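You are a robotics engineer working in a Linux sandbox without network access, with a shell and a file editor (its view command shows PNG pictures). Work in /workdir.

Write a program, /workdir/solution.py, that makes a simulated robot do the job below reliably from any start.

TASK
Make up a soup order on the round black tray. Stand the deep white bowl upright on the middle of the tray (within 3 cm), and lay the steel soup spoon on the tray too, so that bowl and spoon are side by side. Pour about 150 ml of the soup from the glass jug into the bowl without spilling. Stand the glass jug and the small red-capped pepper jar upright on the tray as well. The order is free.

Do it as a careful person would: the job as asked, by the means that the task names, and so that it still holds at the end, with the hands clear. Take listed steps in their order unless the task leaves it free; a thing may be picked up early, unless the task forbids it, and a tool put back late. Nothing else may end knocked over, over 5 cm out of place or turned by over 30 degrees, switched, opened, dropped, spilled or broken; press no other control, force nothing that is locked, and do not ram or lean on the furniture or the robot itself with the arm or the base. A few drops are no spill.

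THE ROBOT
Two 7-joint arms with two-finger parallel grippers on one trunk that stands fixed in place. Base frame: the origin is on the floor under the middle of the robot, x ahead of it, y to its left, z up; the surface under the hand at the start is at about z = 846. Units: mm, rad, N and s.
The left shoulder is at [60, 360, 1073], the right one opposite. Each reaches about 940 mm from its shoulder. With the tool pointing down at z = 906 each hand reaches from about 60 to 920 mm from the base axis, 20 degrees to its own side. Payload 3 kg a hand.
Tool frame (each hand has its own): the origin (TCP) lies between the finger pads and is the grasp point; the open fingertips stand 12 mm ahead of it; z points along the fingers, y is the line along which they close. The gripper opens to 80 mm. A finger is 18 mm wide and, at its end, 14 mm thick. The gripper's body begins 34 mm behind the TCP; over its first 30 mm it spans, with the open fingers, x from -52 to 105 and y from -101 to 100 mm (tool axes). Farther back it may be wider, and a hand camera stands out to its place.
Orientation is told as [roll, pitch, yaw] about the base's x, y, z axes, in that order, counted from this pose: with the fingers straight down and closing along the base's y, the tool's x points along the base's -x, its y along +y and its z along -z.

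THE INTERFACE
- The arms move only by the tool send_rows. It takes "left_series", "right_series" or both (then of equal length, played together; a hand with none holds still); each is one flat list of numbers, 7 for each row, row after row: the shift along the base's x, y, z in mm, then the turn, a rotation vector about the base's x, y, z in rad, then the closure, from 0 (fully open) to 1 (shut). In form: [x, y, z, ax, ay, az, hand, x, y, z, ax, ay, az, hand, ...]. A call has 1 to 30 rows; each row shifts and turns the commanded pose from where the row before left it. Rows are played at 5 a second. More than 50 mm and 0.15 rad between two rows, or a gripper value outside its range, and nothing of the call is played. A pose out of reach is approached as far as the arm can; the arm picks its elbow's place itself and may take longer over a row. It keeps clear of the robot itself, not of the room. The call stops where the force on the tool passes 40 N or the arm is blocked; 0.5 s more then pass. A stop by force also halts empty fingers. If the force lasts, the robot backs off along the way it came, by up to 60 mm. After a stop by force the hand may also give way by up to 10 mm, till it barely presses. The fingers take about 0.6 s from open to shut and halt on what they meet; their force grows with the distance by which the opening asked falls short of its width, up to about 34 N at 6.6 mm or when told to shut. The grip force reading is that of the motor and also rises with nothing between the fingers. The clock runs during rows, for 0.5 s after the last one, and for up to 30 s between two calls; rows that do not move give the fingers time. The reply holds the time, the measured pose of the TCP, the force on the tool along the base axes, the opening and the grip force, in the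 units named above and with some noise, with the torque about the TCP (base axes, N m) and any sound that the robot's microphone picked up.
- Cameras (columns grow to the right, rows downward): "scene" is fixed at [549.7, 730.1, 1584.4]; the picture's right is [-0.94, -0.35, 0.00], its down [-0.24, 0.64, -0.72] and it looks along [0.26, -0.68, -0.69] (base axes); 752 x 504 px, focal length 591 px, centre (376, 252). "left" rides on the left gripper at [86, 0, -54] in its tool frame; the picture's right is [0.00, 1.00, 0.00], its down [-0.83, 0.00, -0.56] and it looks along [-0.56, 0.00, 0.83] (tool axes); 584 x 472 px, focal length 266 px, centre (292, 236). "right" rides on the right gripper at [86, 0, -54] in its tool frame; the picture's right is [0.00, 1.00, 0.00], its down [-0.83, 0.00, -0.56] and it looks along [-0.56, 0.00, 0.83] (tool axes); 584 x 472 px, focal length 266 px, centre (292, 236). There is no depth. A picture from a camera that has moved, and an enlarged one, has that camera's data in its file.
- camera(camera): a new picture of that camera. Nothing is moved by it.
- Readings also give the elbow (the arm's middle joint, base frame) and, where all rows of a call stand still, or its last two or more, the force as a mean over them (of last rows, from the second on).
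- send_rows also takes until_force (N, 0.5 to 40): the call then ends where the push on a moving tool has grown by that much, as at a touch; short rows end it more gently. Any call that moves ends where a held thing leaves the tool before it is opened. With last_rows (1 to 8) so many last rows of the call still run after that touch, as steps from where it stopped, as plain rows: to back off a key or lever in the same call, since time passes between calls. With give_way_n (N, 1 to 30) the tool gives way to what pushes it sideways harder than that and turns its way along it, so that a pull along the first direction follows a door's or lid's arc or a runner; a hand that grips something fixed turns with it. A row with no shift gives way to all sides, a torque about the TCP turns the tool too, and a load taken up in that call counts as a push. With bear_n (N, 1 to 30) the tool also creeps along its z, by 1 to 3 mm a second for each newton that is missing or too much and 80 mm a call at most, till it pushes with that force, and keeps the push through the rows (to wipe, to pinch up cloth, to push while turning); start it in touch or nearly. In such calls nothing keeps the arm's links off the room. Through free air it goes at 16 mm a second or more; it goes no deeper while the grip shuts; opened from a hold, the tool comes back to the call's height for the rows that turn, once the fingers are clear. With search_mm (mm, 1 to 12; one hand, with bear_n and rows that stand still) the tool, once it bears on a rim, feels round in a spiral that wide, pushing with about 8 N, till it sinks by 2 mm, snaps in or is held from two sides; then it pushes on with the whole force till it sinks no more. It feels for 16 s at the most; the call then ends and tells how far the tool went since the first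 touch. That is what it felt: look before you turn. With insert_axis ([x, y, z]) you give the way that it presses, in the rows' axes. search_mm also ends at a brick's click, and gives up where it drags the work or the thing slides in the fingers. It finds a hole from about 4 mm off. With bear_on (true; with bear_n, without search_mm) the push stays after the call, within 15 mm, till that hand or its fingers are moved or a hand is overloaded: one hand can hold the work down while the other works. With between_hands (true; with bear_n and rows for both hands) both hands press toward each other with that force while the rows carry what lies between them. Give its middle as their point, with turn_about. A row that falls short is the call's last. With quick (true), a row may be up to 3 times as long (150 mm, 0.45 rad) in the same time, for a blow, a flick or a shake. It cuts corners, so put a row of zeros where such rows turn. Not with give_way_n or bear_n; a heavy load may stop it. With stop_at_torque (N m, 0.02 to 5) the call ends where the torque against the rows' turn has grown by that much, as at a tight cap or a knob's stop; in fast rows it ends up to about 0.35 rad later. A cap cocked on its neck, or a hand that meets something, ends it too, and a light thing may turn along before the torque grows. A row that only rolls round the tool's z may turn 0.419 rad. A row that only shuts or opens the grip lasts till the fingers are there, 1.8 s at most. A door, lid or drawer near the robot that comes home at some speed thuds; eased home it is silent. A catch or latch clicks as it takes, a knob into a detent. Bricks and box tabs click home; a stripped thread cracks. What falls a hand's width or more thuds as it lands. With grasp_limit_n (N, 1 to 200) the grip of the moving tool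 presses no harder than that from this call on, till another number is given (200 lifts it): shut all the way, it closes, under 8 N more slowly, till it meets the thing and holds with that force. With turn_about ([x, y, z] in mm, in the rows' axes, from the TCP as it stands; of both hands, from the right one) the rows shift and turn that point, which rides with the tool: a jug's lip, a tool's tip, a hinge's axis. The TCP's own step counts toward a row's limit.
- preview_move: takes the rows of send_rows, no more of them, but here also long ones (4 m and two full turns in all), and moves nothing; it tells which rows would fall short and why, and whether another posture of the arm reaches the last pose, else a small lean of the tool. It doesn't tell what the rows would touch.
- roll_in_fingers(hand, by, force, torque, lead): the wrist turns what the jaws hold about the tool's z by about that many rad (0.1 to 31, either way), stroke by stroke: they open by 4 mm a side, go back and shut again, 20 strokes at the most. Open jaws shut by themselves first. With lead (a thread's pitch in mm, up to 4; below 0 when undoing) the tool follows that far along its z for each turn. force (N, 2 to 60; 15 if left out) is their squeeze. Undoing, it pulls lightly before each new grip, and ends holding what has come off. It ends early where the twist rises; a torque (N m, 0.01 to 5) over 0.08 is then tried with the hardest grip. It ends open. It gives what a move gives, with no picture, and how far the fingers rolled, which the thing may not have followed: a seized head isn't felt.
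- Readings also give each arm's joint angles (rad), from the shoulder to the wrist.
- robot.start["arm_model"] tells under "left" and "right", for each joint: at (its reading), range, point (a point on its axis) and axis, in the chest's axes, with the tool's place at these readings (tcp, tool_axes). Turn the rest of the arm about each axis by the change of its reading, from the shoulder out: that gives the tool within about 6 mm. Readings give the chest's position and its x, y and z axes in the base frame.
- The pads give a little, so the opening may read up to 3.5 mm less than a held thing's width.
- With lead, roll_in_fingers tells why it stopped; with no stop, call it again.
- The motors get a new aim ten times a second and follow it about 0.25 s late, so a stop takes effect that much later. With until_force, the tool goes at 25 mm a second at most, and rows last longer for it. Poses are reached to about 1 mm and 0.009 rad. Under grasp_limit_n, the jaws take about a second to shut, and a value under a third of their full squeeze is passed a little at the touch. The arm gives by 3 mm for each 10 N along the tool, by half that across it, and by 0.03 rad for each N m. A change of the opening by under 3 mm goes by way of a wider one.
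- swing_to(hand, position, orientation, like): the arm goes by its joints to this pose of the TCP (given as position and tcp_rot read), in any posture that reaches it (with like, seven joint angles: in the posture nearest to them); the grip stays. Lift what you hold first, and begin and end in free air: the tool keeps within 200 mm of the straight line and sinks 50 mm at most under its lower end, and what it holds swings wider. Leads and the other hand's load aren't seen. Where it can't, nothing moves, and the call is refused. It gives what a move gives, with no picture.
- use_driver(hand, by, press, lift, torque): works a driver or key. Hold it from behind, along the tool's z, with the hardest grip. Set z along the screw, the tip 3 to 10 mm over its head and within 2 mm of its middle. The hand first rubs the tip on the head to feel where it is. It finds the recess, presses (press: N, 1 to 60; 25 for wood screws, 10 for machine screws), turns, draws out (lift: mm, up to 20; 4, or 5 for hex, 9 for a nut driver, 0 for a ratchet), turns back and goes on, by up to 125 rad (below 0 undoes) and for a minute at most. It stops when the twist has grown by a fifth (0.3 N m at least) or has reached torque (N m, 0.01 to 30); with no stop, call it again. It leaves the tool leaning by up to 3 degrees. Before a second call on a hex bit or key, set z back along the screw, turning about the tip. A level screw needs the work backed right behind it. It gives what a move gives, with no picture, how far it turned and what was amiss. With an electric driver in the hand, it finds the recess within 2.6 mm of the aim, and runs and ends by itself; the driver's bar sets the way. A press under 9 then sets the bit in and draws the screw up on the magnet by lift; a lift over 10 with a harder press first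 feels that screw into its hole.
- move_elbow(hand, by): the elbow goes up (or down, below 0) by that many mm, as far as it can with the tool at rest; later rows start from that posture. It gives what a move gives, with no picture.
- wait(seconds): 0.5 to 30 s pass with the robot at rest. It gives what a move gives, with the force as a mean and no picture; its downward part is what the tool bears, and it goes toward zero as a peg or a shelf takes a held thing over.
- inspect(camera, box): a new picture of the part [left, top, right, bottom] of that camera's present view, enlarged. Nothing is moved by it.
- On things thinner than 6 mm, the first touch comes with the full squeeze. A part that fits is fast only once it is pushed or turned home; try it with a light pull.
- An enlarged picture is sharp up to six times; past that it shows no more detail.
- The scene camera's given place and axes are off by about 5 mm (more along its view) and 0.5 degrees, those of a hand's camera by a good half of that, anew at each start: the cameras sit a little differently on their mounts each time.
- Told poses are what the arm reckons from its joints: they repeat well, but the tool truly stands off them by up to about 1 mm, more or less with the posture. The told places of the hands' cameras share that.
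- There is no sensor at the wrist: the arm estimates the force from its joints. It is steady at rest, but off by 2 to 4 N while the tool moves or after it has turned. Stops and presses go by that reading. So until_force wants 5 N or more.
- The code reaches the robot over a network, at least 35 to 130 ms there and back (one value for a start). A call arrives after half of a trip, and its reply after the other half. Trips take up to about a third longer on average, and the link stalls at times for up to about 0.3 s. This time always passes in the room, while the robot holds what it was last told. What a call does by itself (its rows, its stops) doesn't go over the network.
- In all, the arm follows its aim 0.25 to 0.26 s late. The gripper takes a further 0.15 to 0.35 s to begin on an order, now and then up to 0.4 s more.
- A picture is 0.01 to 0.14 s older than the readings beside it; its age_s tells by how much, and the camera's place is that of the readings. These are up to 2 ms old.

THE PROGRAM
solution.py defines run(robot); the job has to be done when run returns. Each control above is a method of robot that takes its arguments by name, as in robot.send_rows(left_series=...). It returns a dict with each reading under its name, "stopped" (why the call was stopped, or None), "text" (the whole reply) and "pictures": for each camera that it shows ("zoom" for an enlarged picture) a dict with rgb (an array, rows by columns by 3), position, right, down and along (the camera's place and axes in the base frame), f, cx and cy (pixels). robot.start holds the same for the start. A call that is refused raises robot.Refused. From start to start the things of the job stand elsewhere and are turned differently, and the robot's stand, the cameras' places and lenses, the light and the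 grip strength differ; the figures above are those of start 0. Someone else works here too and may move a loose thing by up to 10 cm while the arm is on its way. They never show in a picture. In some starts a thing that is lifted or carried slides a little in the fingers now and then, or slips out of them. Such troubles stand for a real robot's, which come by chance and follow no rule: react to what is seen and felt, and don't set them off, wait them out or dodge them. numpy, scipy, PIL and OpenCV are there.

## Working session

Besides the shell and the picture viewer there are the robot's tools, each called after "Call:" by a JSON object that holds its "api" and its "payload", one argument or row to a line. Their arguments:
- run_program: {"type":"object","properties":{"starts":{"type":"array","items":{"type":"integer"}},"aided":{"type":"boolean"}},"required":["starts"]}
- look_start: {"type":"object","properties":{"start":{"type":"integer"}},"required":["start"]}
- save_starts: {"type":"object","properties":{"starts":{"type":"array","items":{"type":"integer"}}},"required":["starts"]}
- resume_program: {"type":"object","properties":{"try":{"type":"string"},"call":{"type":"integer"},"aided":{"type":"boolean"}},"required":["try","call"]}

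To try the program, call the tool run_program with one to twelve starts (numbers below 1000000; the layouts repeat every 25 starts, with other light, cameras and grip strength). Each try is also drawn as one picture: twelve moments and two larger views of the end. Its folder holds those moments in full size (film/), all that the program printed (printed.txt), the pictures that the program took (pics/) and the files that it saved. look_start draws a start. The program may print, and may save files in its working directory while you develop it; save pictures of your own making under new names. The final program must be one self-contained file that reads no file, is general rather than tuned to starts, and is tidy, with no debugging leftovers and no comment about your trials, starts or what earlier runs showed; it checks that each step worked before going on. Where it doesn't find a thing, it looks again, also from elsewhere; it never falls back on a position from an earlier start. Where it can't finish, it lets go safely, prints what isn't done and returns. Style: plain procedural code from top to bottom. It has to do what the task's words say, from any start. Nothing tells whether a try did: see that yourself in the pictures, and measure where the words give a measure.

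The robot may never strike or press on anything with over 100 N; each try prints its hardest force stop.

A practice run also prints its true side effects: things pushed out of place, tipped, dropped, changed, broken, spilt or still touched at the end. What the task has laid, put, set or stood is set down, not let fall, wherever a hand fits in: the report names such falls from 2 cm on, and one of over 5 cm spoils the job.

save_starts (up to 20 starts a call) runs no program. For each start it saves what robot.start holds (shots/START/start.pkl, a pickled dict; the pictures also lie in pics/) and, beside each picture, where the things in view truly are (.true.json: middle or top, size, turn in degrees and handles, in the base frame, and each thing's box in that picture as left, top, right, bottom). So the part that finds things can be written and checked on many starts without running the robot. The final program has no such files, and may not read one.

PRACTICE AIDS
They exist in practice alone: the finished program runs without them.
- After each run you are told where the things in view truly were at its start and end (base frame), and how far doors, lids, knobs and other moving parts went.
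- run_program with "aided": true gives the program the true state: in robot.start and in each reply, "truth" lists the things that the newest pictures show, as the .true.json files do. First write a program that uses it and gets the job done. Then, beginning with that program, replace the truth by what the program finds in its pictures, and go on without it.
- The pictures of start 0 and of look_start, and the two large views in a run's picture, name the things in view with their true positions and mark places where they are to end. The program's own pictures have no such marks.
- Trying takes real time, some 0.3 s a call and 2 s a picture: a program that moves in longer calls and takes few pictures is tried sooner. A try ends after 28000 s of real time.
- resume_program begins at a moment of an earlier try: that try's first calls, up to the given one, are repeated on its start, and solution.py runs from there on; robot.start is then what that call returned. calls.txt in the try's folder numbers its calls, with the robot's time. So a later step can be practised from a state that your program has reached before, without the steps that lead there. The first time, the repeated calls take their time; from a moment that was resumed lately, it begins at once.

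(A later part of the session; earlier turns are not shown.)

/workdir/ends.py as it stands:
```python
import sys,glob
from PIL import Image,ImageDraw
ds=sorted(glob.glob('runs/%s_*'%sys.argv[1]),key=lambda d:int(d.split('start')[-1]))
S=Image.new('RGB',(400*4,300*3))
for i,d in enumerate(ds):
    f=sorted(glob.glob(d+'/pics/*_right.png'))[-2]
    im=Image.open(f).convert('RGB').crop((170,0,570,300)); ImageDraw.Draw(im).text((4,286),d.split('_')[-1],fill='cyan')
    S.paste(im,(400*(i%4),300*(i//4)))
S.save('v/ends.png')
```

View /workdir/v/ends.png

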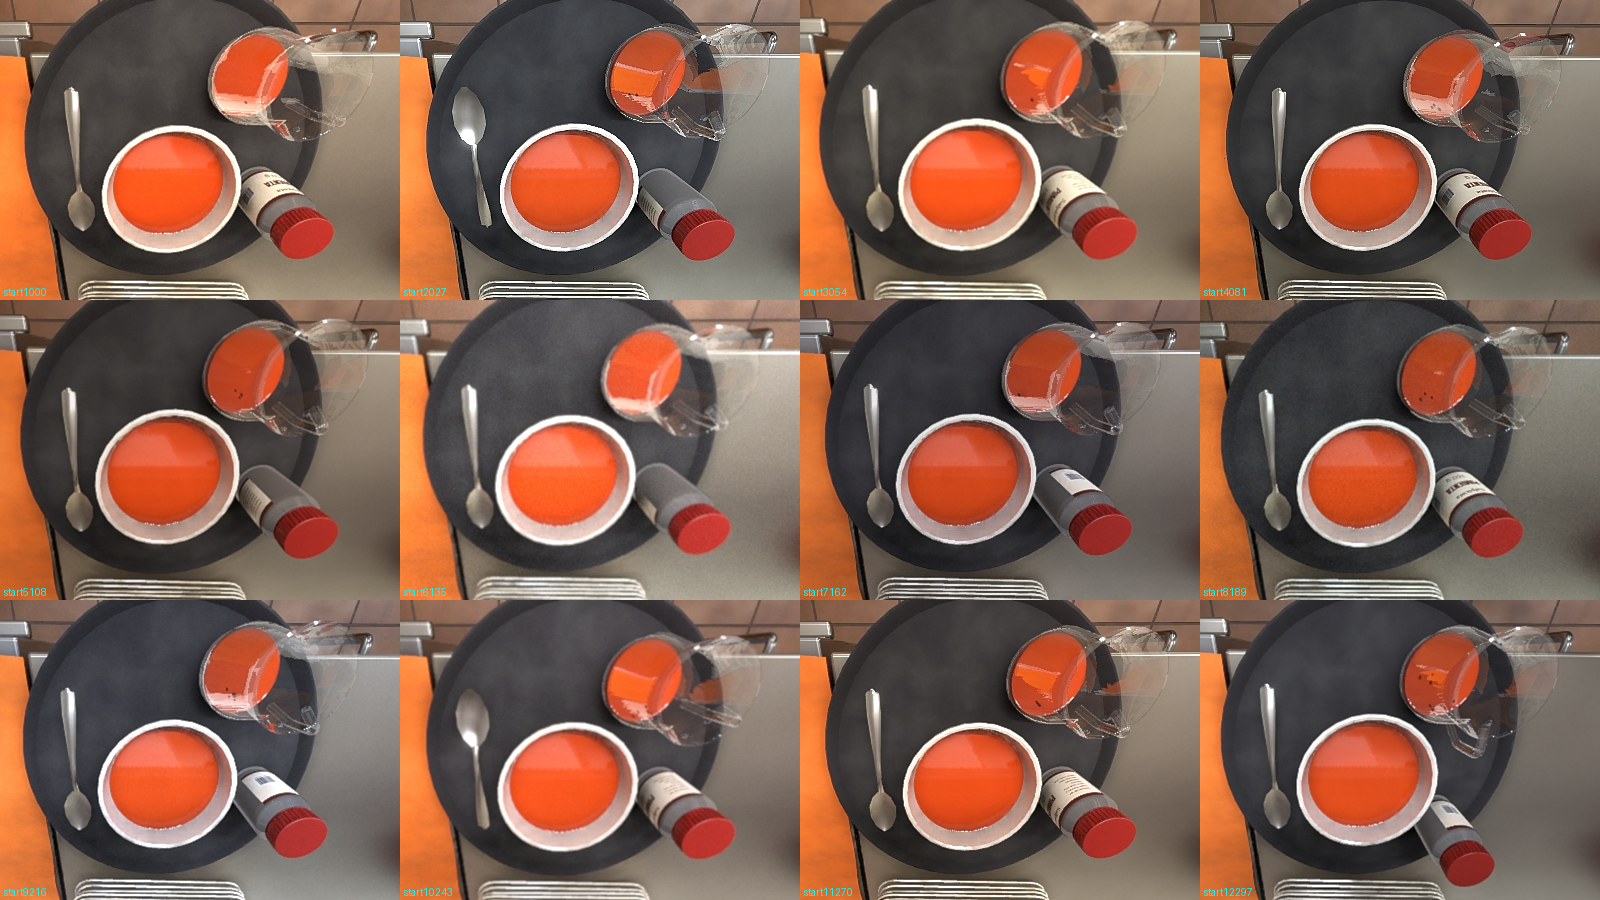

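Call:
{"api": "run_program", "payload": {
  "starts": [20001,31003,42005,53007,64009,75011,86013,97015,108017,219019,330021,441023]
}}

```text
start 20001: the program ran to its end; ended at 336 s after 155 calls; force stops 0; side effects: none; picture: runs/030_start20001/film.png
truly, at the start (base frame, mm): deep bowl middle [855.0, 4.0, 883.0], turned -90.0 degrees; round serving tray middle [670.0, -255.0, 859.0], turned -90.0 degrees; soup spoon middle [709.0, 85.0, 858.0], turned -91.0 degrees; small glass jug middle [625.0, 102.0, 924.0], turned -100.0 degrees; spice jar middle [877.0, 139.0, 917.0], turned -78.0 degrees; sandwich press switch middle [699.0, 290.0, 878.0], turned to -7.0 degrees (shut -7.0, open 7.0)
truly, at the end (base frame, mm): deep bowl middle [680.0, -259.0, 891.0], turned -52.0 degrees; round serving tray middle [670.0, -255.0, 859.0], turned -90.0 degrees; soup spoon middle [670.0, -378.0, 866.0], turned -1.0 degrees; small glass jug middle [570.0, -181.0, 932.0], turned 49.0 degrees; spice jar middle [699.0, -132.0, 925.0], turned -93.0 degrees
truly, parts that move: sandwich press switch turns from -7 (shut) to 7 (open) degrees: -7 at the start, -7 to -7 on the way, -7 at the end; sandwich press plate turns from 0 (shut) to 100 (open) degrees: -0 at the start, -0 to -0 on the way, -0 at the end; fridge counter cutlery drawer slides from 0 (shut) to 344 (open) mm: 0 at the start, 0 to 0 on the way, 0 at the end; fridge counter power button slides from 0 (shut) to 4 (open) mm: -0 at the start, -0 to -0 on the way, -0 at the end; toaster browning dial turns from 0 (shut) to 250 (open) degrees: 100 at the start, 100 to 100 on the way, 100 at the end
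Poured: 153 ml.
The order is made up.

start 31003: the program ran to its end; ended at 319 s after 149 calls; force stops 0; side effects: none; picture: runs/030_start31003/film.png
truly, at the start (base frame, mm): deep bowl middle [855.0, 54.0, 883.0], turned -90.0 degrees; round serving tray middle [670.0, -205.0, 859.0], turned -90.0 degrees; soup spoon middle [621.0, 67.0, 858.0], turned 176.0 degrees; small glass jug middle [589.0, 301.0, 924.0], turned -87.0 degrees; spice jar middle [820.0, 224.0, 917.0], turned 79.0 degrees; sandwich press switch middle [699.0, 340.0, 878.0], turned to -7.0 degrees (shut -7.0, open 7.0); sandwich press plate middle [813.0, 450.0, 943.0], turned to -0.0 degrees (shut 0.0, open 100.0); sandwich press middle [836.0, 450.0, 884.0], turned -90.0 degrees
truly, at the end (base frame, mm): deep bowl middle [677.0, -208.0, 891.0], turned -88.0 degrees; round serving tray middle [670.0, -205.0, 859.0], turned -90.0 degrees; soup spoon middle [671.0, -328.0, 866.0], turned -180.0 degrees; small glass jug middle [567.0, -129.0, 932.0], turned 53.0 degrees; spice jar middle [697.0, -78.0, 925.0], turned 64.0 degrees
truly, parts that move: sandwich press switch turns from -7 (shut) to 7 (open) degrees: -7 at the start, -7 to -7 on the way, -7 at the end; sandwich press plate turns from 0 (shut) to 100 (open) degrees: -0 at the start, -0 to -0 on the way, -0 at the end; toaster browning dial turns from 0 (shut) to 250 (open) degrees: 100 at the start, 100 to 100 on the way, 100 at the end; fridge counter cutlery drawer slides from 0 (shut) to 344 (open) mm: 0 at the start, 0 to 0 on the way, 0 at the end; fridge counter defrost button slides from 0 (shut) to 4 (open) mm: -0 at the start, -0 to -0 on the way, -0 at the end; fridge counter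 power button slides from 0 (shut) to 4 (open) mm: -0 at the start, -0 to -0 on the way, -0 at the end
Poured: 142 ml.
The order is made up.

start 42005: the program ran to its end; ended at 329 s after 150 calls; force stops 0; side effects: none; picture: runs/030_start42005/film.png
truly, at the start (base frame, mm): deep bowl middle [938.0, 70.0, 883.0], turned 166.0 degrees; round serving tray middle [670.0, -255.0, 859.0], turned -90.0 degrees; soup spoon middle [698.0, 21.0, 858.0], turned 9.0 degrees; small glass jug middle [614.0, 284.0, 924.0], turned -77.0 degrees; spice jar middle [752.0, 173.0, 917.0], turned -131.0 degrees; sandwich press switch middle [699.0, 290.0, 878.0], turned to -7.0 degrees (shut -7.0, open 7.0); sandwich press plate middle [813.0, 400.0, 943.0], turned to -0.0 degrees (shut 0.0, open 100.0); side plate middle [971.0, 301.0, 1388.0], turned -90.0 degrees; side plate middle [969.0, 299.0, 1397.0], turned -90.0 degrees; side plate middle [970.0, 299.0, 1406.0], turned -90.0 degrees; side plate middle [969.0, 300.0, 1415.0], turned -91.0 degrees; side plate middle [970.0, 301.0, 1424.0], turned -90.0 degrees; side plate middle [969.0, 299.0, 1433.0], turned -90.0 degrees; side plate middle [969.0, 300.0, 1442.0], turned -90.0 degrees; oblong plate middle [971.0, -250.0, 1053.0], turned -89.0 degrees; oblong plate middle [973.0, -247.0, 1042.0], turned -89.0 degrees
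truly, at the end (base frame, mm): deep bowl middle [680.0, -262.0, 891.0], turned 143.0 degrees; round serving tray middle [670.0, -255.0, 859.0], turned -90.0 degrees; soup spoon middle [671.0, -379.0, 866.0], turned 0.0 degrees; small glass jug middle [568.0, -179.0, 932.0], turned 48.0 degrees; spice jar middle [697.0, -130.0, 925.0], turned -131.0 degrees
truly, parts that move: sandwich press switch turns from -7 (shut) to 7 (open) degrees: -7 at the start, -7 to -7 on the way, -7 at the end; sandwich press plate turns from 0 (shut) to 100 (open) degrees: -0 at the start, -0 to -0 on the way, -0 at the end; fridge counter cutlery drawer slides from 0 (shut) to 344 (open) mm: 0 at the start, 0 to 0 on the way, 0 at the end; fridge counter power button slides from 0 (shut) to 4 (open) mm: -0 at the start, -0 to -0 on the way, -0 at the end; toaster browning dial turns from 0 (shut) to 250 (open) degrees: 100 at the start, 100 to 100 on the way, 100 at the end
Poured: 146 ml.
The order is made up.

start 53007: the program ran to its end; ended at 346 s after 161 calls; force stops 0; side effects: none; picture: runs/030_start53007/film.png
truly, at the start (base frame, mm): deep bowl middle [855.0, 4.0, 883.0], turned -90.0 degrees; round serving tray middle [670.0, -255.0, 859.0], turned -90.0 degrees; soup spoon middle [623.0, 55.0, 858.0], turned 70.0 degrees; small glass jug middle [631.0, 234.0, 924.0], turned -63.0 degrees; spice jar middle [779.0, 150.0, 917.0], turned 176.0 degrees; sandwich press switch middle [699.0, 290.0, 878.0], turned to -7.0 degrees (shut -7.0, open 7.0); oblong plate middle [972.0, -249.0, 1053.0], turned -89.0 degrees; oblong plate middle [973.0, -247.0, 1042.0], turned -89.0 degrees; oblong plate middle [973.0, -250.0, 1032.0],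 turned -89.0 degrees; oblong plate middle [973.0, -247.0, 1021.0], turned -91.0 degrees; sandwich press plate middle [813.0, 400.0, 943.0], turned to -0.0 degrees (shut 0.0, open 100.0); oblong plate middle [970.0, -248.0, 1010.0], turned -91.0 degrees
truly, at the end (base frame, mm): deep bowl middle [680.0, -262.0, 891.0], turned -74.0 degrees; round serving tray middle [670.0, -255.0, 859.0], turned -90.0 degrees; soup spoon middle [672.0, -379.0, 866.0], turned 1.0 degrees; small glass jug middle [569.0, -181.0, 932.0], turned 50.0 degrees; spice jar middle [698.0, -131.0, 925.0], turned 176.0 degrees
truly, parts that move: sandwich press switch turns from -7 (shut) to 7 (open) degrees: -7 at the start, -7 to -7 on the way, -7 at the end; sandwich press plate turns from 0 (shut) to 100 (open) degrees: -0 at the start, -0 to -0 on the way, -0 at the end; fridge counter cutlery drawer slides from 0 (shut) to 344 (open) mm: 0 at the start, 0 to 0 on the way, 0 at the end; fridge counter right door turns from 0 (shut) to 105 (open) degrees: 0 at the start, 0 to 0 on the way, 0 at the end; fridge counter defrost button slides from 0 (shut) to 4 (open) mm: -0 at the start, -0 to -0 on the way, -0 at the end; fridge counter power button slides from 0 (shut) to 4 (open) mm: -0 at the start, -0 to -0 on the way, -0 at the end; toaster browning dial turns from 0 (shut) to 250 (open) degrees: 100 at the start, 100 to 100 on the way, 100 at the end
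The spoon is not where it was.
Poured: 157 ml.
The order is made up.

start 64009: the program ran to its end; ended at 330 s after 150 calls; force stops 0; side effects: none; picture: runs/030_start64009/film.png
truly, at the start (base frame, mm): deep bowl middle [855.0, 4.0, 883.0], turned -90.0 degrees; round serving tray middle [670.0, -255.0, 859.0], turned -90.0 degrees; soup spoon middle [597.0, 131.0, 858.0], turned -92.0 degrees; small glass jug middle [584.0, 392.0, 924.0], turned 106.0 degrees; spice jar middle [845.0, 181.0, 917.0], turned 42.0 degrees; sandwich press switch middle [699.0, 290.0, 878.0], turned to -7.0 degrees (shut -7.0, open 7.0); oblong plate middle [972.0, -249.0, 1053.0], turned -89.0 degrees; oblong plate middle [973.0, -247.0, 1042.0], turned -89.0 degrees; oblong plate middle [973.0, -250.0, 1032.0], turned -89.0 degrees; oblong plate middle [973.0, -247.0, 1021.0], turned -91.0 degrees; oblong plate middle [970.0, -248.0, 1010.0], turned -91.0 degrees; oblong plate middle [974.0, -247.0, 1000.0], turned -91.0 degrees; oblong plate middle [973.0, -248.0, 989.0], turned -91.0 degrees; oblong plate middle [973.0, -248.0, 979.0], turned -91.0 degrees; oblong plate middle [973.0, -249.0, 968.0], turned -90.0 degrees
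truly, at the end (base frame, mm): deep bowl middle [679.0, -262.0, 891.0], turned -92.0 degrees; round serving tray middle [670.0, -255.0, 859.0], turned -90.0 degrees; soup spoon middle [669.0, -378.0, 866.0], turned 0.0 degrees; small glass jug middle [568.0, -179.0, 932.0], turned 49.0 degrees; spice jar middle [695.0, -130.0, 925.0], turned 12.0 degrees
truly, parts that move: sandwich press switch turns from -7 (shut) to 7 (open) degrees: -7 at the start, -7 to -7 on the way, -7 at the end; sandwich press plate turns from 0 (shut) to 100 (open) degrees: -0 at the start, -0 to -0 on the way, -0 at the end; toaster browning dial turns from 0 (shut) to 250 (open) degrees: 100 at the start, 100 to 100 on the way, 100 at the end; toaster cancel button slides from 0 (shut) to 2 (open) mm: -0 at the start, -0 to -0 on the way, -0 at the end; fridge counter cutlery drawer slides from 0 (shut) to 344 (open) mm: 0 at the start, 0 to 0 on the way, 0 at the end; fridge counter right door turns from 0 (shut) to 105 (open) degrees: 0 at the start, 0 to 0 on the way, 0 at the end; fridge counter defrost button slides from 0 (shut) to 4 (open) mm: -0 at the start, -0 to -0 on the way, -0 at the end; fridge counter power button slides from 0 (shut) to 4 (open) mm: -0 at the start, -0 to -0 on the way, -0 at the end
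Poured: 148 ml.
The order is made up.

start 75011: the program ran to its end; ended at 363 s after 170 calls; force stops 0; side effects: none; picture: runs/030_start75011/film.png
truly, at the start (base frame, mm): deep bowl middle [855.0, 4.0, 883.0], turned -90.0 degrees; round serving tray middle [670.0, -255.0, 859.0], turned -90.0 degrees; soup spoon middle [650.0, 35.0, 858.0], turned -90.0 degrees; small glass jug middle [581.0, 234.0, 924.0], turned -84.0 degrees; spice jar middle [938.0, 169.0, 917.0], turned -139.0 degrees; sandwich press switch middle [699.0, 290.0, 878.0], turned to -7.0 degrees (shut -7.0, open 7.0); sandwich press plate middle [813.0, 400.0, 943.0], turned to -0.0 degrees (shut 0.0, open 100.0)
truly, at the end (base frame, mm): deep bowl middle [678.0, -262.0, 891.0], turned -83.0 degrees; round serving tray middle [670.0, -255.0, 859.0], turned -90.0 degrees; soup spoon middle [672.0, -379.0, 866.0], turned 0.0 degrees; small glass jug middle [571.0, -179.0, 932.0], turned 49.0 degrees; spice jar middle [699.0, -133.0, 925.0], turned 157.0 degrees
truly, parts that move: sandwich press switch turns from -7 (shut) to 7 (open) degrees: -7 at the start, -7 to -7 on the way, -7 at the end; sandwich press plate turns from 0 (shut) to 100 (open) degrees: -0 at the start, -0 to -0 on the way, -0 at the end; fridge counter cutlery drawer slides from 0 (shut) to 344 (open) mm: 0 at the start, 0 to 0 on the way, 0 at the end; fridge counter defrost button slides from 0 (shut) to 4 (open) mm: -0 at the start, -0 to -0 on the way, -0 at the end; fridge counter power button slides from 0 (shut) to 4 (open) mm: -0 at the start, -0 to -0 on the way, -0 at the end; toaster browning dial turns from 0 (shut) to 250 (open) degrees: 100 at the start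, 100 to 100 on the way, 100 at the end
The jar did not arrive.
Poured: 149 ml.
The order is made up.

start 86013: the program ran to its end; ended at 328 s after 149 calls; force stops 0; side effects: none; picture: runs/030_start86013/film.png
truly, at the start (base frame, mm): deep bowl middle [855.0, 104.0, 883.0], turned -90.0 degrees; round serving tray middle [670.0, -155.0, 859.0], turned -90.0 degrees; soup spoon middle [623.0, 127.0, 858.0], turned -150.0 degrees; small glass jug middle [598.0, 320.0, 924.0], turned 67.0 degrees; spice jar middle [939.0, 272.0, 917.0], turned 113.0 degrees; sandwich press switch middle [699.0, 390.0, 878.0], turned to -7.0 degrees (shut -7.0, open 7.0); oblong plate middle [971.0, -150.0, 1053.0], turned -89.0 degrees; oblong plate middle [973.0, -147.0, 1042.0], turned -89.0 degrees; oblong plate middle [973.0, -150.0, 1032.0], turned -89.0 degrees; oblong plate middle [973.0, -147.0, 1021.0], turned -91.0 degrees; oblong plate middle [970.0, -149.0, 1010.0], turned -91.0 degrees; oblong plate middle [974.0, -147.0, 1000.0], turned -91.0 degrees; oblong plate middle [973.0, -148.0, 989.0], turned -91.0 degrees; oblong plate middle [973.0, -148.0, 979.0], turned -91.0 degrees; sandwich press plate middle [813.0, 500.0, 943.0], turned to -0.0 degrees (shut 0.0, open 100.0); oblong plate middle [973.0, -149.0, 968.0], turned -90.0 degrees
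truly, at the end (base frame, mm): deep bowl middle [679.0, -164.0, 891.0], turned -97.0 degrees; round serving tray middle [670.0, -155.0, 859.0], turned -90.0 degrees; soup spoon middle [667.0, -279.0, 866.0], turned 0.0 degrees; small glass jug middle [567.0, -78.0, 932.0], turned 57.0 degrees; spice jar middle [696.0, -33.0, 925.0], turned 38.0 degrees; dishwasher power button middle [519.0, -746.0, 818.0], slid to -0.0 (shut 0.0, open 4.0); dishwasher start button middle [519.0, -786.0, 818.0], slid to -0.0 (shut 0.0, open 4.0); sandwich press plate middle [813.0, 500.0, 943.0], turned to -0.0 degrees (shut 0.0, open 100.0)
truly, parts that move: sandwich press switch turns from -7 (shut) to 7 (open) degrees: -7 at the start, -7 to -7 on the way, -7 at the end; sandwich press plate turns from 0 (shut) to 100 (open) degrees: -0 at the start, -0 to -0 on the way, -0 at the end; wall power strip switch turns from -12 (shut) to 12 (open) degrees: 12 at the start, 12 to 12 on the way, 12 at the end; fridge counter cutlery drawer slides from 0 (shut) to 344 (open) mm: 0 at the start, 0 to 0 on the way, 0 at the end; fridge counter defrost button slides from 0 (shut) to 4 (open) mm: -0 at the start, -0 to -0 on the way, -0 at the end; fridge counter power button slides from 0 (shut) to 4 (open) mm: -0 at the start, -0 to -0 on the way, -0 at the end; dishwasher power button slides from 0 (shut) to 4 (open) mm: -0 at the start, -0 to -0 on the way, -0 at the end; dishwasher start button slides from 0 (shut) to 4 (open) mm: -0 at the start, -0 to -0 on the way, -0 at the end
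Poured: 155 ml.
The order is made up.

start 97015: the program ran to its end; ended at 330 s after 152 calls; force stops 0; side effects: none; picture: runs/030_start97015/film.png
truly, at the start (base frame, mm): deep bowl middle [962.0, 109.0, 883.0], turned -88.0 degrees; round serving tray middle [670.0, -205.0, 859.0], turned -90.0 degrees; soup spoon middle [736.0, 89.0, 858.0], turned -137.0 degrees; small glass jug middle [598.0, 273.0, 924.0], turned 104.0 degrees; spice jar middle [746.0, 217.0, 917.0], turned 99.0 degrees; oblong plate middle [971.0, -200.0, 1053.0], turned -89.0 degrees; oblong plate middle [973.0, -197.0, 1042.0], turned -89.0 degrees; oblong plate middle [973.0, -200.0, 1032.0], turned -89.0 degrees; oblong plate middle [973.0, -197.0, 1021.0], turned -91.0 degrees; oblong plate middle [970.0, -199.0, 1010.0], turned -91.0 degrees; oblong plate middle [974.0, -197.0, 1000.0], turned -91.0 degrees; oblong plate middle [973.0, -198.0, 989.0], turned -91.0 degrees; oblong plate middle [973.0, -198.0, 979.0], turned -91.0 degrees; oblong plate middle [973.0, -199.0, 968.0], turned -90.0 degrees; oblong plate middle [973.0, -198.0, 958.0], turned -90.0 degrees; oblong plate middle [973.0, -197.0, 947.0], turned -90.0 degrees
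truly, at the end (base frame, mm): deep bowl middle [679.0, -211.0, 891.0], turned -83.0 degrees; round serving tray middle [670.0, -205.0, 859.0], turned -90.0 degrees; soup spoon middle [670.0, -326.0, 866.0], turned 0.0 degrees; small glass jug middle [569.0, -127.0, 932.0], turned 55.0 degrees; spice jar middle [698.0, -79.0, 925.0], turned 99.0 degrees; sandwich press switch middle [699.0, 340.0, 878.0], turned to -7.0 degrees (shut -7.0, open 7.0)
truly, parts that move: sandwich press switch turns from -7 (shut) to 7 (open) degrees: -7 at the start, -7 to -7 on the way, -7 at the end; sandwich press plate turns from 0 (shut) to 100 (open) degrees: -0 at the start, -0 to -0 on the way, -0 at the end; fridge counter cutlery drawer slides from 0 (shut) to 344 (open) mm: 0 at the start, 0 to 0 on the way, 0 at the end; fridge counter defrost button slides from 0 (shut) to 4 (open) mm: -0 at the start, -0 to -0 on the way, -0 at the end; fridge counter power button slides from 0 (shut) to 4 (open) mm: -0 at the start, -0 to -0 on the way, -0 at the end
Poured: 143 ml.
The order is made up.

start 108017: the program ran to its end; ended at 486 s after 237 calls; force stops 0; side effects: none; picture: runs/030_start108017/film.png
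truly, at the start (base frame, mm): deep bowl middle [905.0, 4.0, 883.0], turned -90.0 degrees; round serving tray middle [720.0, -255.0, 859.0], turned -90.0 degrees; soup spoon middle [690.0, 119.0, 858.0], turned -151.0 degrees; small glass jug middle [651.0, 270.0, 924.0], turned 71.0 degrees; spice jar middle [919.0, 148.0, 917.0], turned 69.0 degrees; sandwich press switch middle [749.0, 290.0, 878.0], turned to -7.0 degrees (shut -7.0, open 7.0)
truly, at the end (base frame, mm): deep bowl middle [734.0, -261.0, 891.0], turned -112.0 degrees; round serving tray middle [720.0, -255.0, 859.0], turned -90.0 degrees; soup spoon middle [722.0, -378.0, 866.0], turned 180.0 degrees; small glass jug middle [617.0, -179.0, 932.0], turned 52.0 degrees; spice jar middle [747.0, -131.0, 925.0], turned 9.0 degrees
truly, parts that move: sandwich press switch turns from -7 (shut) to 7 (open) degrees: -7 at the start, -7 to -7 on the way, -7 at the end; sandwich press plate turns from 0 (shut) to 100 (open) degrees: -0 at the start, -0 to -0 on the way, -0 at the end; fridge counter cutlery drawer slides from 0 (shut) to 344 (open) mm: 0 at the start, 0 to 0 on the way, 0 at the end; fridge counter right door turns from 0 (shut) to 105 (open) degrees: 0 at the start, 0 to 0 on the way, 0 at the end; fridge counter defrost button slides from 0 (shut) to 4 (open) mm: -0 at the start, -0 to -0 on the way, -0 at the end; fridge counter power button slides from 0 (shut) to 4 (open) mm: -0 at the start, -0 to -0 on the way, -0 at the end
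The spoon did not arrive.
The jug did not arrive over the bowl.
Poured: 158 ml.
The order is made up.

start 219019: the program ran to its end; ended at 325 s after 152 calls; force stops 0; side effects: none; picture: runs/030_start219019/film.png
truly, at the start (base frame, mm): deep bowl middle [909.0, 93.0, 883.0], turned -86.0 degrees; round serving tray middle [720.0, -205.0, 859.0], turned -90.0 degrees; soup spoon middle [669.0, 107.0, 858.0], turned -15.0 degrees; small glass jug middle [683.0, 322.0, 924.0], turned 99.0 degrees; spice jar middle [915.0, 243.0, 917.0], turned -97.0 degrees; sandwich press switch middle [749.0, 340.0, 878.0], turned to -7.0 degrees (shut -7.0, open 7.0)
truly, at the end (base frame, mm): deep bowl middle [728.0, -212.0, 891.0], turned -82.0 degrees; round serving tray middle [720.0, -205.0, 859.0], turned -90.0 degrees; soup spoon middle [724.0, -329.0, 866.0], turned 0.0 degrees; small glass jug middle [619.0, -128.0, 932.0], turned 53.0 degrees; spice jar middle [749.0, -79.0, 925.0], turned 129.0 degrees
truly, parts that move: sandwich press switch turns from -7 (shut) to 7 (open) degrees: -7 at the start, -7 to -7 on the way, -7 at the end; sandwich press plate turns from 0 (shut) to 100 (open) degrees: -0 at the start, -0 to -0 on the way, -0 at the end; fridge counter cutlery drawer slides from 0 (shut) to 344 (open) mm: 0 at the start, 0 to 0 on the way, 0 at the end; fridge counter right door turns from 0 (shut) to 105 (open) degrees: 0 at the start, 0 to 0 on the way, 0 at the end; fridge counter power button slides from 0 (shut) to 4 (open) mm: -0 at the start, -0 to -0 on the way, -0 at the end; fridge counter defrost button slides from 0 (shut) to 4 (open) mm: -0 at the start, -0 to -0 on the way, -0 at the end
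Poured: 154 ml.
The order is made up.

start 330021: the program ran to its end; ended at 327 s after 151 calls; force stops 0; side effects: none; picture: runs/030_start330021/film.png
truly, at the start (base frame, mm): deep bowl middle [805.0, -246.0, 883.0], turned -90.0 degrees; round serving tray middle [620.0, -505.0, 859.0], turned -90.0 degrees; soup spoon middle [584.0, -228.0, 858.0], turned 172.0 degrees; small glass jug middle [547.0, -48.0, 924.0], turned -108.0 degrees; spice jar middle [956.0, -162.0, 917.0], turned 130.0 degrees; sandwich press switch middle [649.0, 40.0, 878.0], turned to -7.0 degrees (shut -7.0, open 7.0); sandwich press plate middle [763.0, 150.0, 943.0], turned to -0.0 degrees (shut 0.0, open 100.0); sandwich press middle [786.0, 150.0, 884.0], turned -90.0 degrees
truly, at the end (base frame, mm): deep bowl middle [633.0, -509.0, 891.0], turned -97.0 degrees; round serving tray middle [620.0, -505.0, 859.0], turned -90.0 degrees; soup spoon middle [622.0, -627.0, 866.0], turned 180.0 degrees; small glass jug middle [526.0, -434.0, 932.0], turned 21.0 degrees; spice jar middle [692.0, -395.0, 925.0], turned 40.0 degrees; toaster lever middle [745.0, 550.0, 973.0], slid to -0.0 (shut 0.0, open 76.0); microwave time dial middle [593.0, 831.0, 1007.0], turned to 0.0 degrees (shut 0.0, open 330.0); toaster middle [762.0, 550.0, 945.0], turned -90.0 degrees
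truly, parts that move: sandwich press switch turns from -7 (shut) to 7 (open) degrees: -7 at the start, -7 to -7 on the way, -7 at the end; sandwich press plate turns from 0 (shut) to 100 (open) degrees: -0 at the start, -0 to -0 on the way, -0 at the end; fridge counter cutlery drawer slides from 0 (shut) to 344 (open) mm: 0 at the start, 0 to 0 on the way, 0 at the end; toaster browning dial turns from 0 (shut) to 250 (open) degrees: 100 at the start, 100 to 100 on the way, 100 at the end; fridge counter defrost button slides from 0 (shut) to 4 (open) mm: -0 at the start, -0 to -0 on the way, -0 at the end; fridge counter power button slides from 0 (shut) to 4 (open) mm: -0 at the start, -0 to -0 on the way, -0 at the end; toaster lever slides from 0 (shut) to 76 (open) mm: -0 at the start, -0 to -0 on the way, -0 at the end; microwave time dial turns from 0 (shut) to 330 (open) degrees: 0 at the start, 0 to 0 on the way, 0 at the end
Poured: 151 ml.
The order is made up.

start 441023: the program ran to its end; ended at 370 s after 181 calls; force stops 0; side effects: none; picture: runs/030_start441023/film.png
truly, at the start (base frame, mm): deep bowl middle [855.0, -46.0, 883.0], turned -90.0 degrees; round serving tray middle [670.0, -305.0, 859.0], turned -90.0 degrees; soup spoon middle [608.0, 26.0, 858.0], turned -58.0 degrees; small glass jug middle [611.0, 214.0, 924.0], turned -64.0 degrees; spice jar middle [924.0, 104.0, 917.0], turned 62.0 degrees; sandwich press switch middle [699.0, 240.0, 878.0], turned to -7.0 degrees (shut -7.0, open 7.0); sandwich press plate middle [813.0, 350.0, 943.0], turned to -0.0 degrees (shut 0.0, open 100.0)
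truly, at the end (base frame, mm): deep bowl middle [680.0, -311.0, 891.0], turned -86.0 degrees; round serving tray middle [670.0, -305.0, 859.0], turned -90.0 degrees; soup spoon middle [671.0, -428.0, 866.0], turned 0.0 degrees; small glass jug middle [572.0, -231.0, 932.0], turned 43.0 degrees; spice jar middle [697.0, -183.0, 925.0], turned 5.0 degrees; toaster browning dial middle [672.0, 720.0, 888.0], turned to 100.0 degrees (shut 0.0, open 250.0)
truly, parts that move: sandwich press switch turns from -7 (shut) to 7 (open) degrees: -7 at the start, -7 to -7 on the way, -7 at the end; sandwich press plate turns from 0 (shut) to 100 (open) degrees: -0 at the start, -0 to -0 on the way, -0 at the end; toaster browning dial turns from 0 (shut) to 250 (open) degrees: 100 at the start, 100 to 100 on the way, 100 at the end; toaster lever slides from 0 (shut) to 76 (open) mm: -0 at the start, -0 to -0 on the way, -0 at the end; fridge counter cutlery drawer slides from 0 (shut) to 344 (open) mm: 0 at the start, 0 to 0 on the way, 0 at the end; fridge counter right door turns from 0 (shut) to 105 (open) degrees: 0 at the start, 0 to 0 on the way, 0 at the end; wall power strip switch turns from -12 (shut) to 12 (open) degrees: 12 at the start, 12 to 12 on the way, 12 at the end; fridge counter defrost button slides from 0 (shut) to 4 (open) mm: -0 at the start, -0 to -0 on the way, -0 at the end
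The jug did not arrive.
Poured: 149 ml.
The order is made up.
```

```bash
cd /workdir && python ends.py 030; python bowlvol.py 030 | sed 's/soup.*level/level/' | tr '\n' ';'; echo; python - <<'EOF'
for d in ('029_start7162','029_start8189','030_start75011','030_start108017','030_start441023'):
    L=[l.split() for l in open(f'/workdir/runs/{d}/calls.txt') if l[0].isdigit()]
    t=0; s=[]
    for l in L:
        dt=float(l[1])-t; t=float(l[1]); k=l[3]
        s.append(f'{dt:.1f}' if k=='send_rows' else f'\n  {l[0]}P' if k=='preview_move' else k[0])
    print(d,' '.join(s))
EOF
```

```text
rt108017 level over foot 38.5 : 158 ml.;art20001 level over foot 39.0 : 153 ml.;rt219019 level over foot 38.6 : 154 ml.;art31003 level over foot 37.8 : 142 ml.;rt330021 level over foot 37.7 : 151 ml.;art42005 level over foot 37.7 : 146 ml.;rt441023 level over foot 37.8 : 149 ml.;art53007 level over foot 38.6 : 157 ml.;art64009 level over foot 38.8 : 148 ml.;art75011 level over foot 38.6 : 149 ml.;art86013 level over foot 38.7 : 155 ml.;art97015 level over foot 37.8 : 143 ml.;
029_start7162 2.0 c c 2.0 c c 8.8 2.1 c i 1.7 c i 1.6 c i 3.3 
  18P 4.3 c 1.2 c 2.6 1.3 1.8 3.9 3.7 2.0 1.1 1.7 2.8 3.0 c c 1.9 c c 9.3 
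  39P 4.5 c 1.2 c 2.6 1.3 2.0 5.5 c 1.3 4.9 1.8 2.0 5.9 s 3.7 c c 2.8 c c 7.5 
  62P 
  63P 5.3 c 2.0 c 2.6 1.8 1.9 6.2 4.4 1.1 2.0 3.4 3.0 c c 2.6 c c 7.0 
  83P 5.5 c 1.3 c 2.6 1.6 2.0 2.6 1.4 1.7 3.6 3.0 c c 2.7 c c 9.6 3.6 c i 2.4 c i 1.7 c i 4.4 
  112P 3.1 c 1.2 c 2.6 1.8 2.0 4.3 4.2 4.4 1.0 1.7 4.8 s 3.7 c c 2.7 c c 7.7 2.8 c i 1.6 c i 1.6 c i 3.7 4.6 c i 5.4 s 
  149P 2.7 c 1.1 c 3.4 1.6 1.5 2.2 2.7 2.2 2.5 5.9 5.8 w 4.4 4.1 3.3 1.2 2.3 2.0 s 3.7 c c 2.0 c c 8.6 4.8 c i 4.7
029_start8189 3.1 c c 2.8 c c 10.1 2.2 c i 1.6 c i 1.7 c i 3.1 
  18P 5.1 c 4.6 3.6 c c 2.0 c c 7.4 
  29P 5.1 c 2.0 c 2.6 1.1 1.8 3.8 3.8 4.0 1.2 1.7 3.5 3.6 c c 2.0 c c 7.8 
  50P 3.8 c 2.0 c 2.6 1.6 1.9 5.7 c 1.2 4.9 1.7 2.0 4.8 3.5 c c 2.8 c c 8.6 
  72P 3.6 c 1.1 c 2.6 1.6 2.0 5.1 5.0 4.5 1.0 1.7 4.9 3.5 c c 2.7 c c 8.1 3.5 c i 1.6 c i 1.7 c i 5.1 
  103P 6.3 c 1.3 c 2.6 1.6 2.7 2.1 1.3 2.0 6.4 3.5 c c 2.8 c c 8.0 
  122P 6.9 c 2.0 c 2.6 1.9 1.7 5.8 4.7 1.2 1.7 6.6 3.5 c c 2.7 c c 8.7 4.6 c i 4.6 s 
  147P 1.9 c 1.1 c 3.4 1.7 1.5 2.2 2.7 2.3 2.6 6.1 5.8 w 4.2 4.1 3.2 1.2 2.2 2.0 s 3.5 c c 2.8 c c 9.3 4.7 c i 5.4
030_start75011 2.1 c c 2.8 c c 9.1 2.8 c i 1.7 c i 1.6 c i 4.5 
  18P 5.8 c 2.1 c 2.6 1.4 1.8 4.6 4.6 4.2 1.2 1.8 6.4 3.7 c c 2.0 c c 7.0 
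  39P 4.2 c 1.9 c 2.7 1.3 2.2 5.6 c 1.2 5.1 1.2 2.0 5.0 3.0 c c 2.0 c c 7.1 
  61P 3.4 c 1.2 c 2.6 1.9 1.8 4.0 3.8 4.6 1.0 2.0 4.7 s 3.8 c c 2.1 c c 8.4 3.0 c i 2.4 c i 1.6 c i 3.7 
  93P 4.1 c 1.9 c 2.7 1.7 2.0 2.2 1.3 1.8 4.5 3.0 c c 2.0 c c 7.2 
  112P 3.8 c 1.2 c 2.6 1.7 1.8 5.8 4.6 1.3 1.9 4.7 s 3.0 c c 2.0 c c 7.9 5.4 c i 5.4 s 
  138P 2.0 c 1.2 c 3.4 1.9 1.6 2.2 2.8 2.2 2.6 6.0 5.8 w 4.2 4.2 3.4 1.0 2.3 2.1 s 3.8 c c 2.8 c c 9.1 4.8 c i 5.4
030_start108017 2.2 c c 2.1 c c 9.8 2.9 c i 1.6 c i 1.5 c i 3.5 
  18P 5.1 c 2.0 c 2.6 1.4 1.7 2.9 1.2 1.7 4.1 3.1 c c 2.2 c c 6.7 
  37P 5.1 c 2.0 c 2.6 1.2 1.7 3.8 3.5 4.2 1.1 1.8 3.3 3.9 c c 3.0 c c 7.5 
  58P 5.3 c 1.9 c 2.5 1.4 2.7 5.1 c 1.2 5.0 1.2 1.9 5.1 3.9 c c 2.7 c c 8.6 
  80P 4.0 c 1.9 c 2.6 1.6 1.8 3.9 4.0 4.5 1.1 1.8 5.8 4.0 c c 2.8 c c 8.0 2.8 c i 1.6 c i 1.6 c i 4.3 
  111P 3.9 c 1.2 c 2.7 1.7 1.9 5.2 4.7 1.2 1.9 5.4 3.9 c c 2.8 c c 7.5 5.4 c i 5.4 s 
  136P 2.0 c 1.2 c 3.4 1.8 1.5 2.2 3.5 3.6 3.3 1.0 2.1 2.0 s 3.9 c c 2.7 c c 7.4 3.4 c i 1.5 c i 1.8 c i 4.4 
  169P 3.9 c 1.9 c 2.6 1.7 1.7 2.6 4.5 1.2 1.7 3.5 3.9 c c 2.7 c c 9.0 3.5 c i 1.8 c i 1.8 c i 5.0 4.6 c i 5.3 s s 
  205P 2.1 c 1.3 c 4.1 1.9 1.5 2.2 2.9 2.3 2.5 6.0 5.7 w 4.1 4.2 3.2 1.2 2.4 1.9 s 3.9 c c 2.7 c c 9.1 4.5 c i 4.7
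030_start441023 2.3 c c 2.7 c c 9.5 2.8 c i 2.3 c i 1.8 c i 4.5 
  18P 4.1 c 2.0 c 2.7 1.1 1.8 4.3 4.2 4.0 1.4 1.7 2.8 4.0 c c 2.0 c c 7.2 
  39P 3.7 c 1.9 c 2.5 1.4 1.9 5.6 c 0.9 4.9 1.2 1.9 3.4 3.3 c c 2.8 c c 7.3 
  61P 5.0 c 1.9 c 2.6 1.6 2.5 4.1 0.9 1.6 1.9 5.9 s 4.0 c c 2.7 c c 8.1 4.1 c i 2.3 c i 2.1 c i 4.2 
  92P 3.9 c 1.9 c 2.5 1.7 1.7 4.2 4.5 1.1 1.8 3.5 3.4 c c 2.8 c c 7.3 3.1 c i 2.3 c i 1.8 c i 4.3 
  122P 
  123P 4.3 c 1.1 c 2.6 1.8 2.1 5.8 4.8 1.3 2.0 5.0 3.9 c c 2.8 c c 7.9 4.8 c i 5.2 s 
  148P 2.0 c 2.0 c 3.4 1.6 1.6 2.2 2.7 2.2 2.6 5.9 5.8 w 4.4 4.1 3.4 1.1 2.2 2.0 s 3.2 c c 2.0 c c 7.0 4.8 c i 5.1 s
```

View /workdir/v/ends.png

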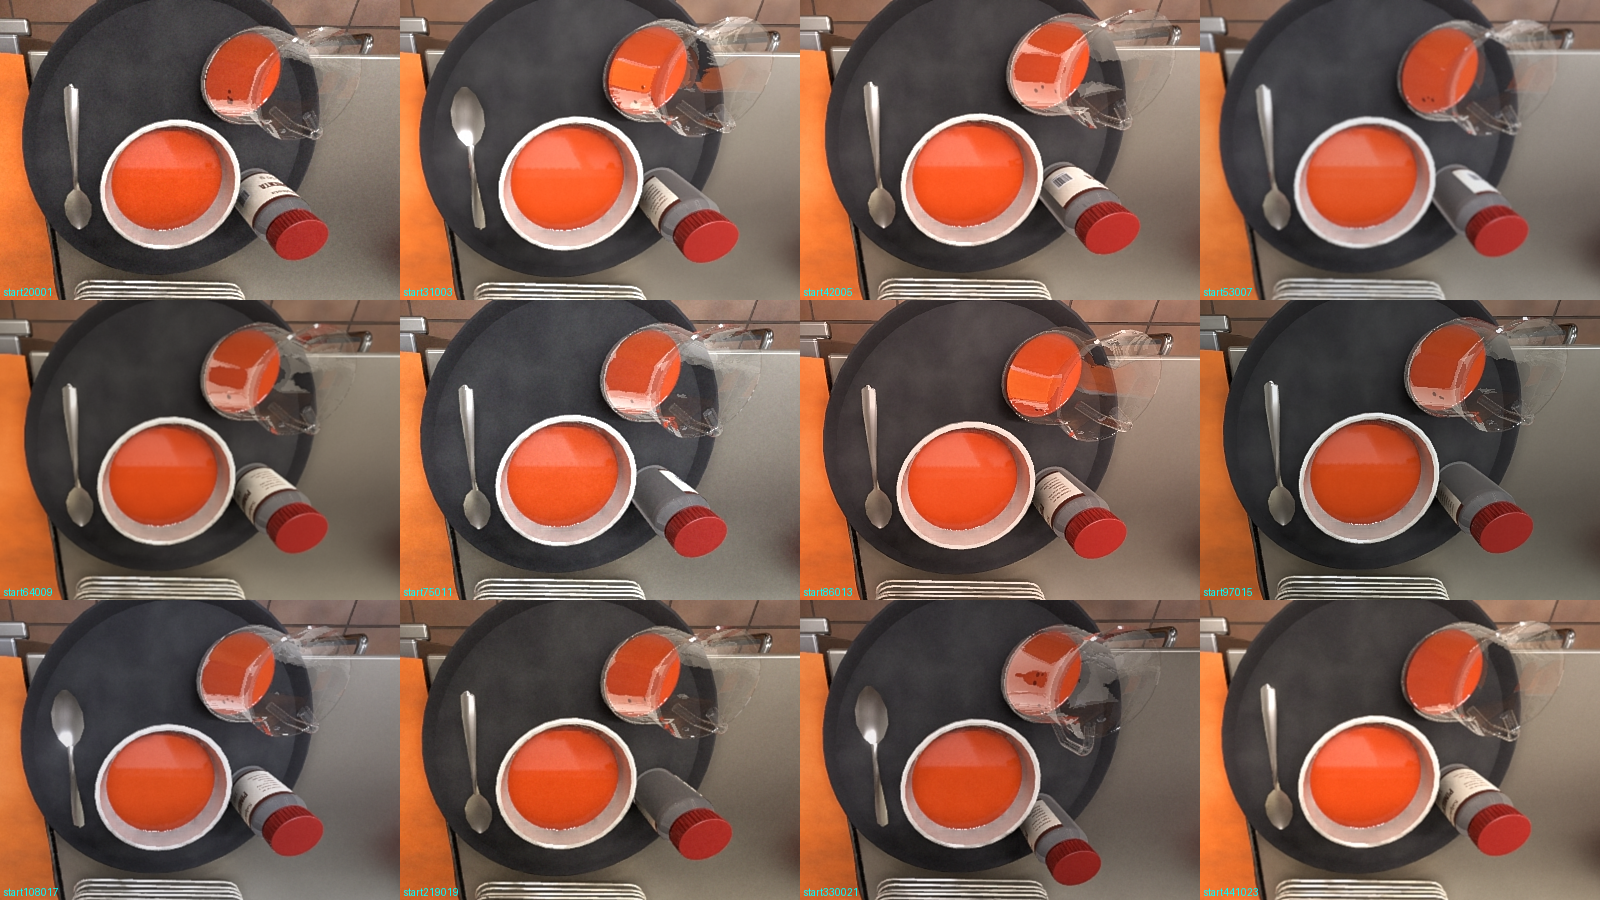

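```bash
cd /workdir && md5sum solution.py runs/029_start1000/solution.py runs/030_start441023/solution.py
```

```text
1ba8efde8f35aa0f664bbadd4b2d0779  solution.py
1ba8efde8f35aa0f664bbadd4b2d0779  runs/029_start1000/solution.py
1ba8efde8f35aa0f664bbadd4b2d0779  runs/030_start441023/solution.py
```

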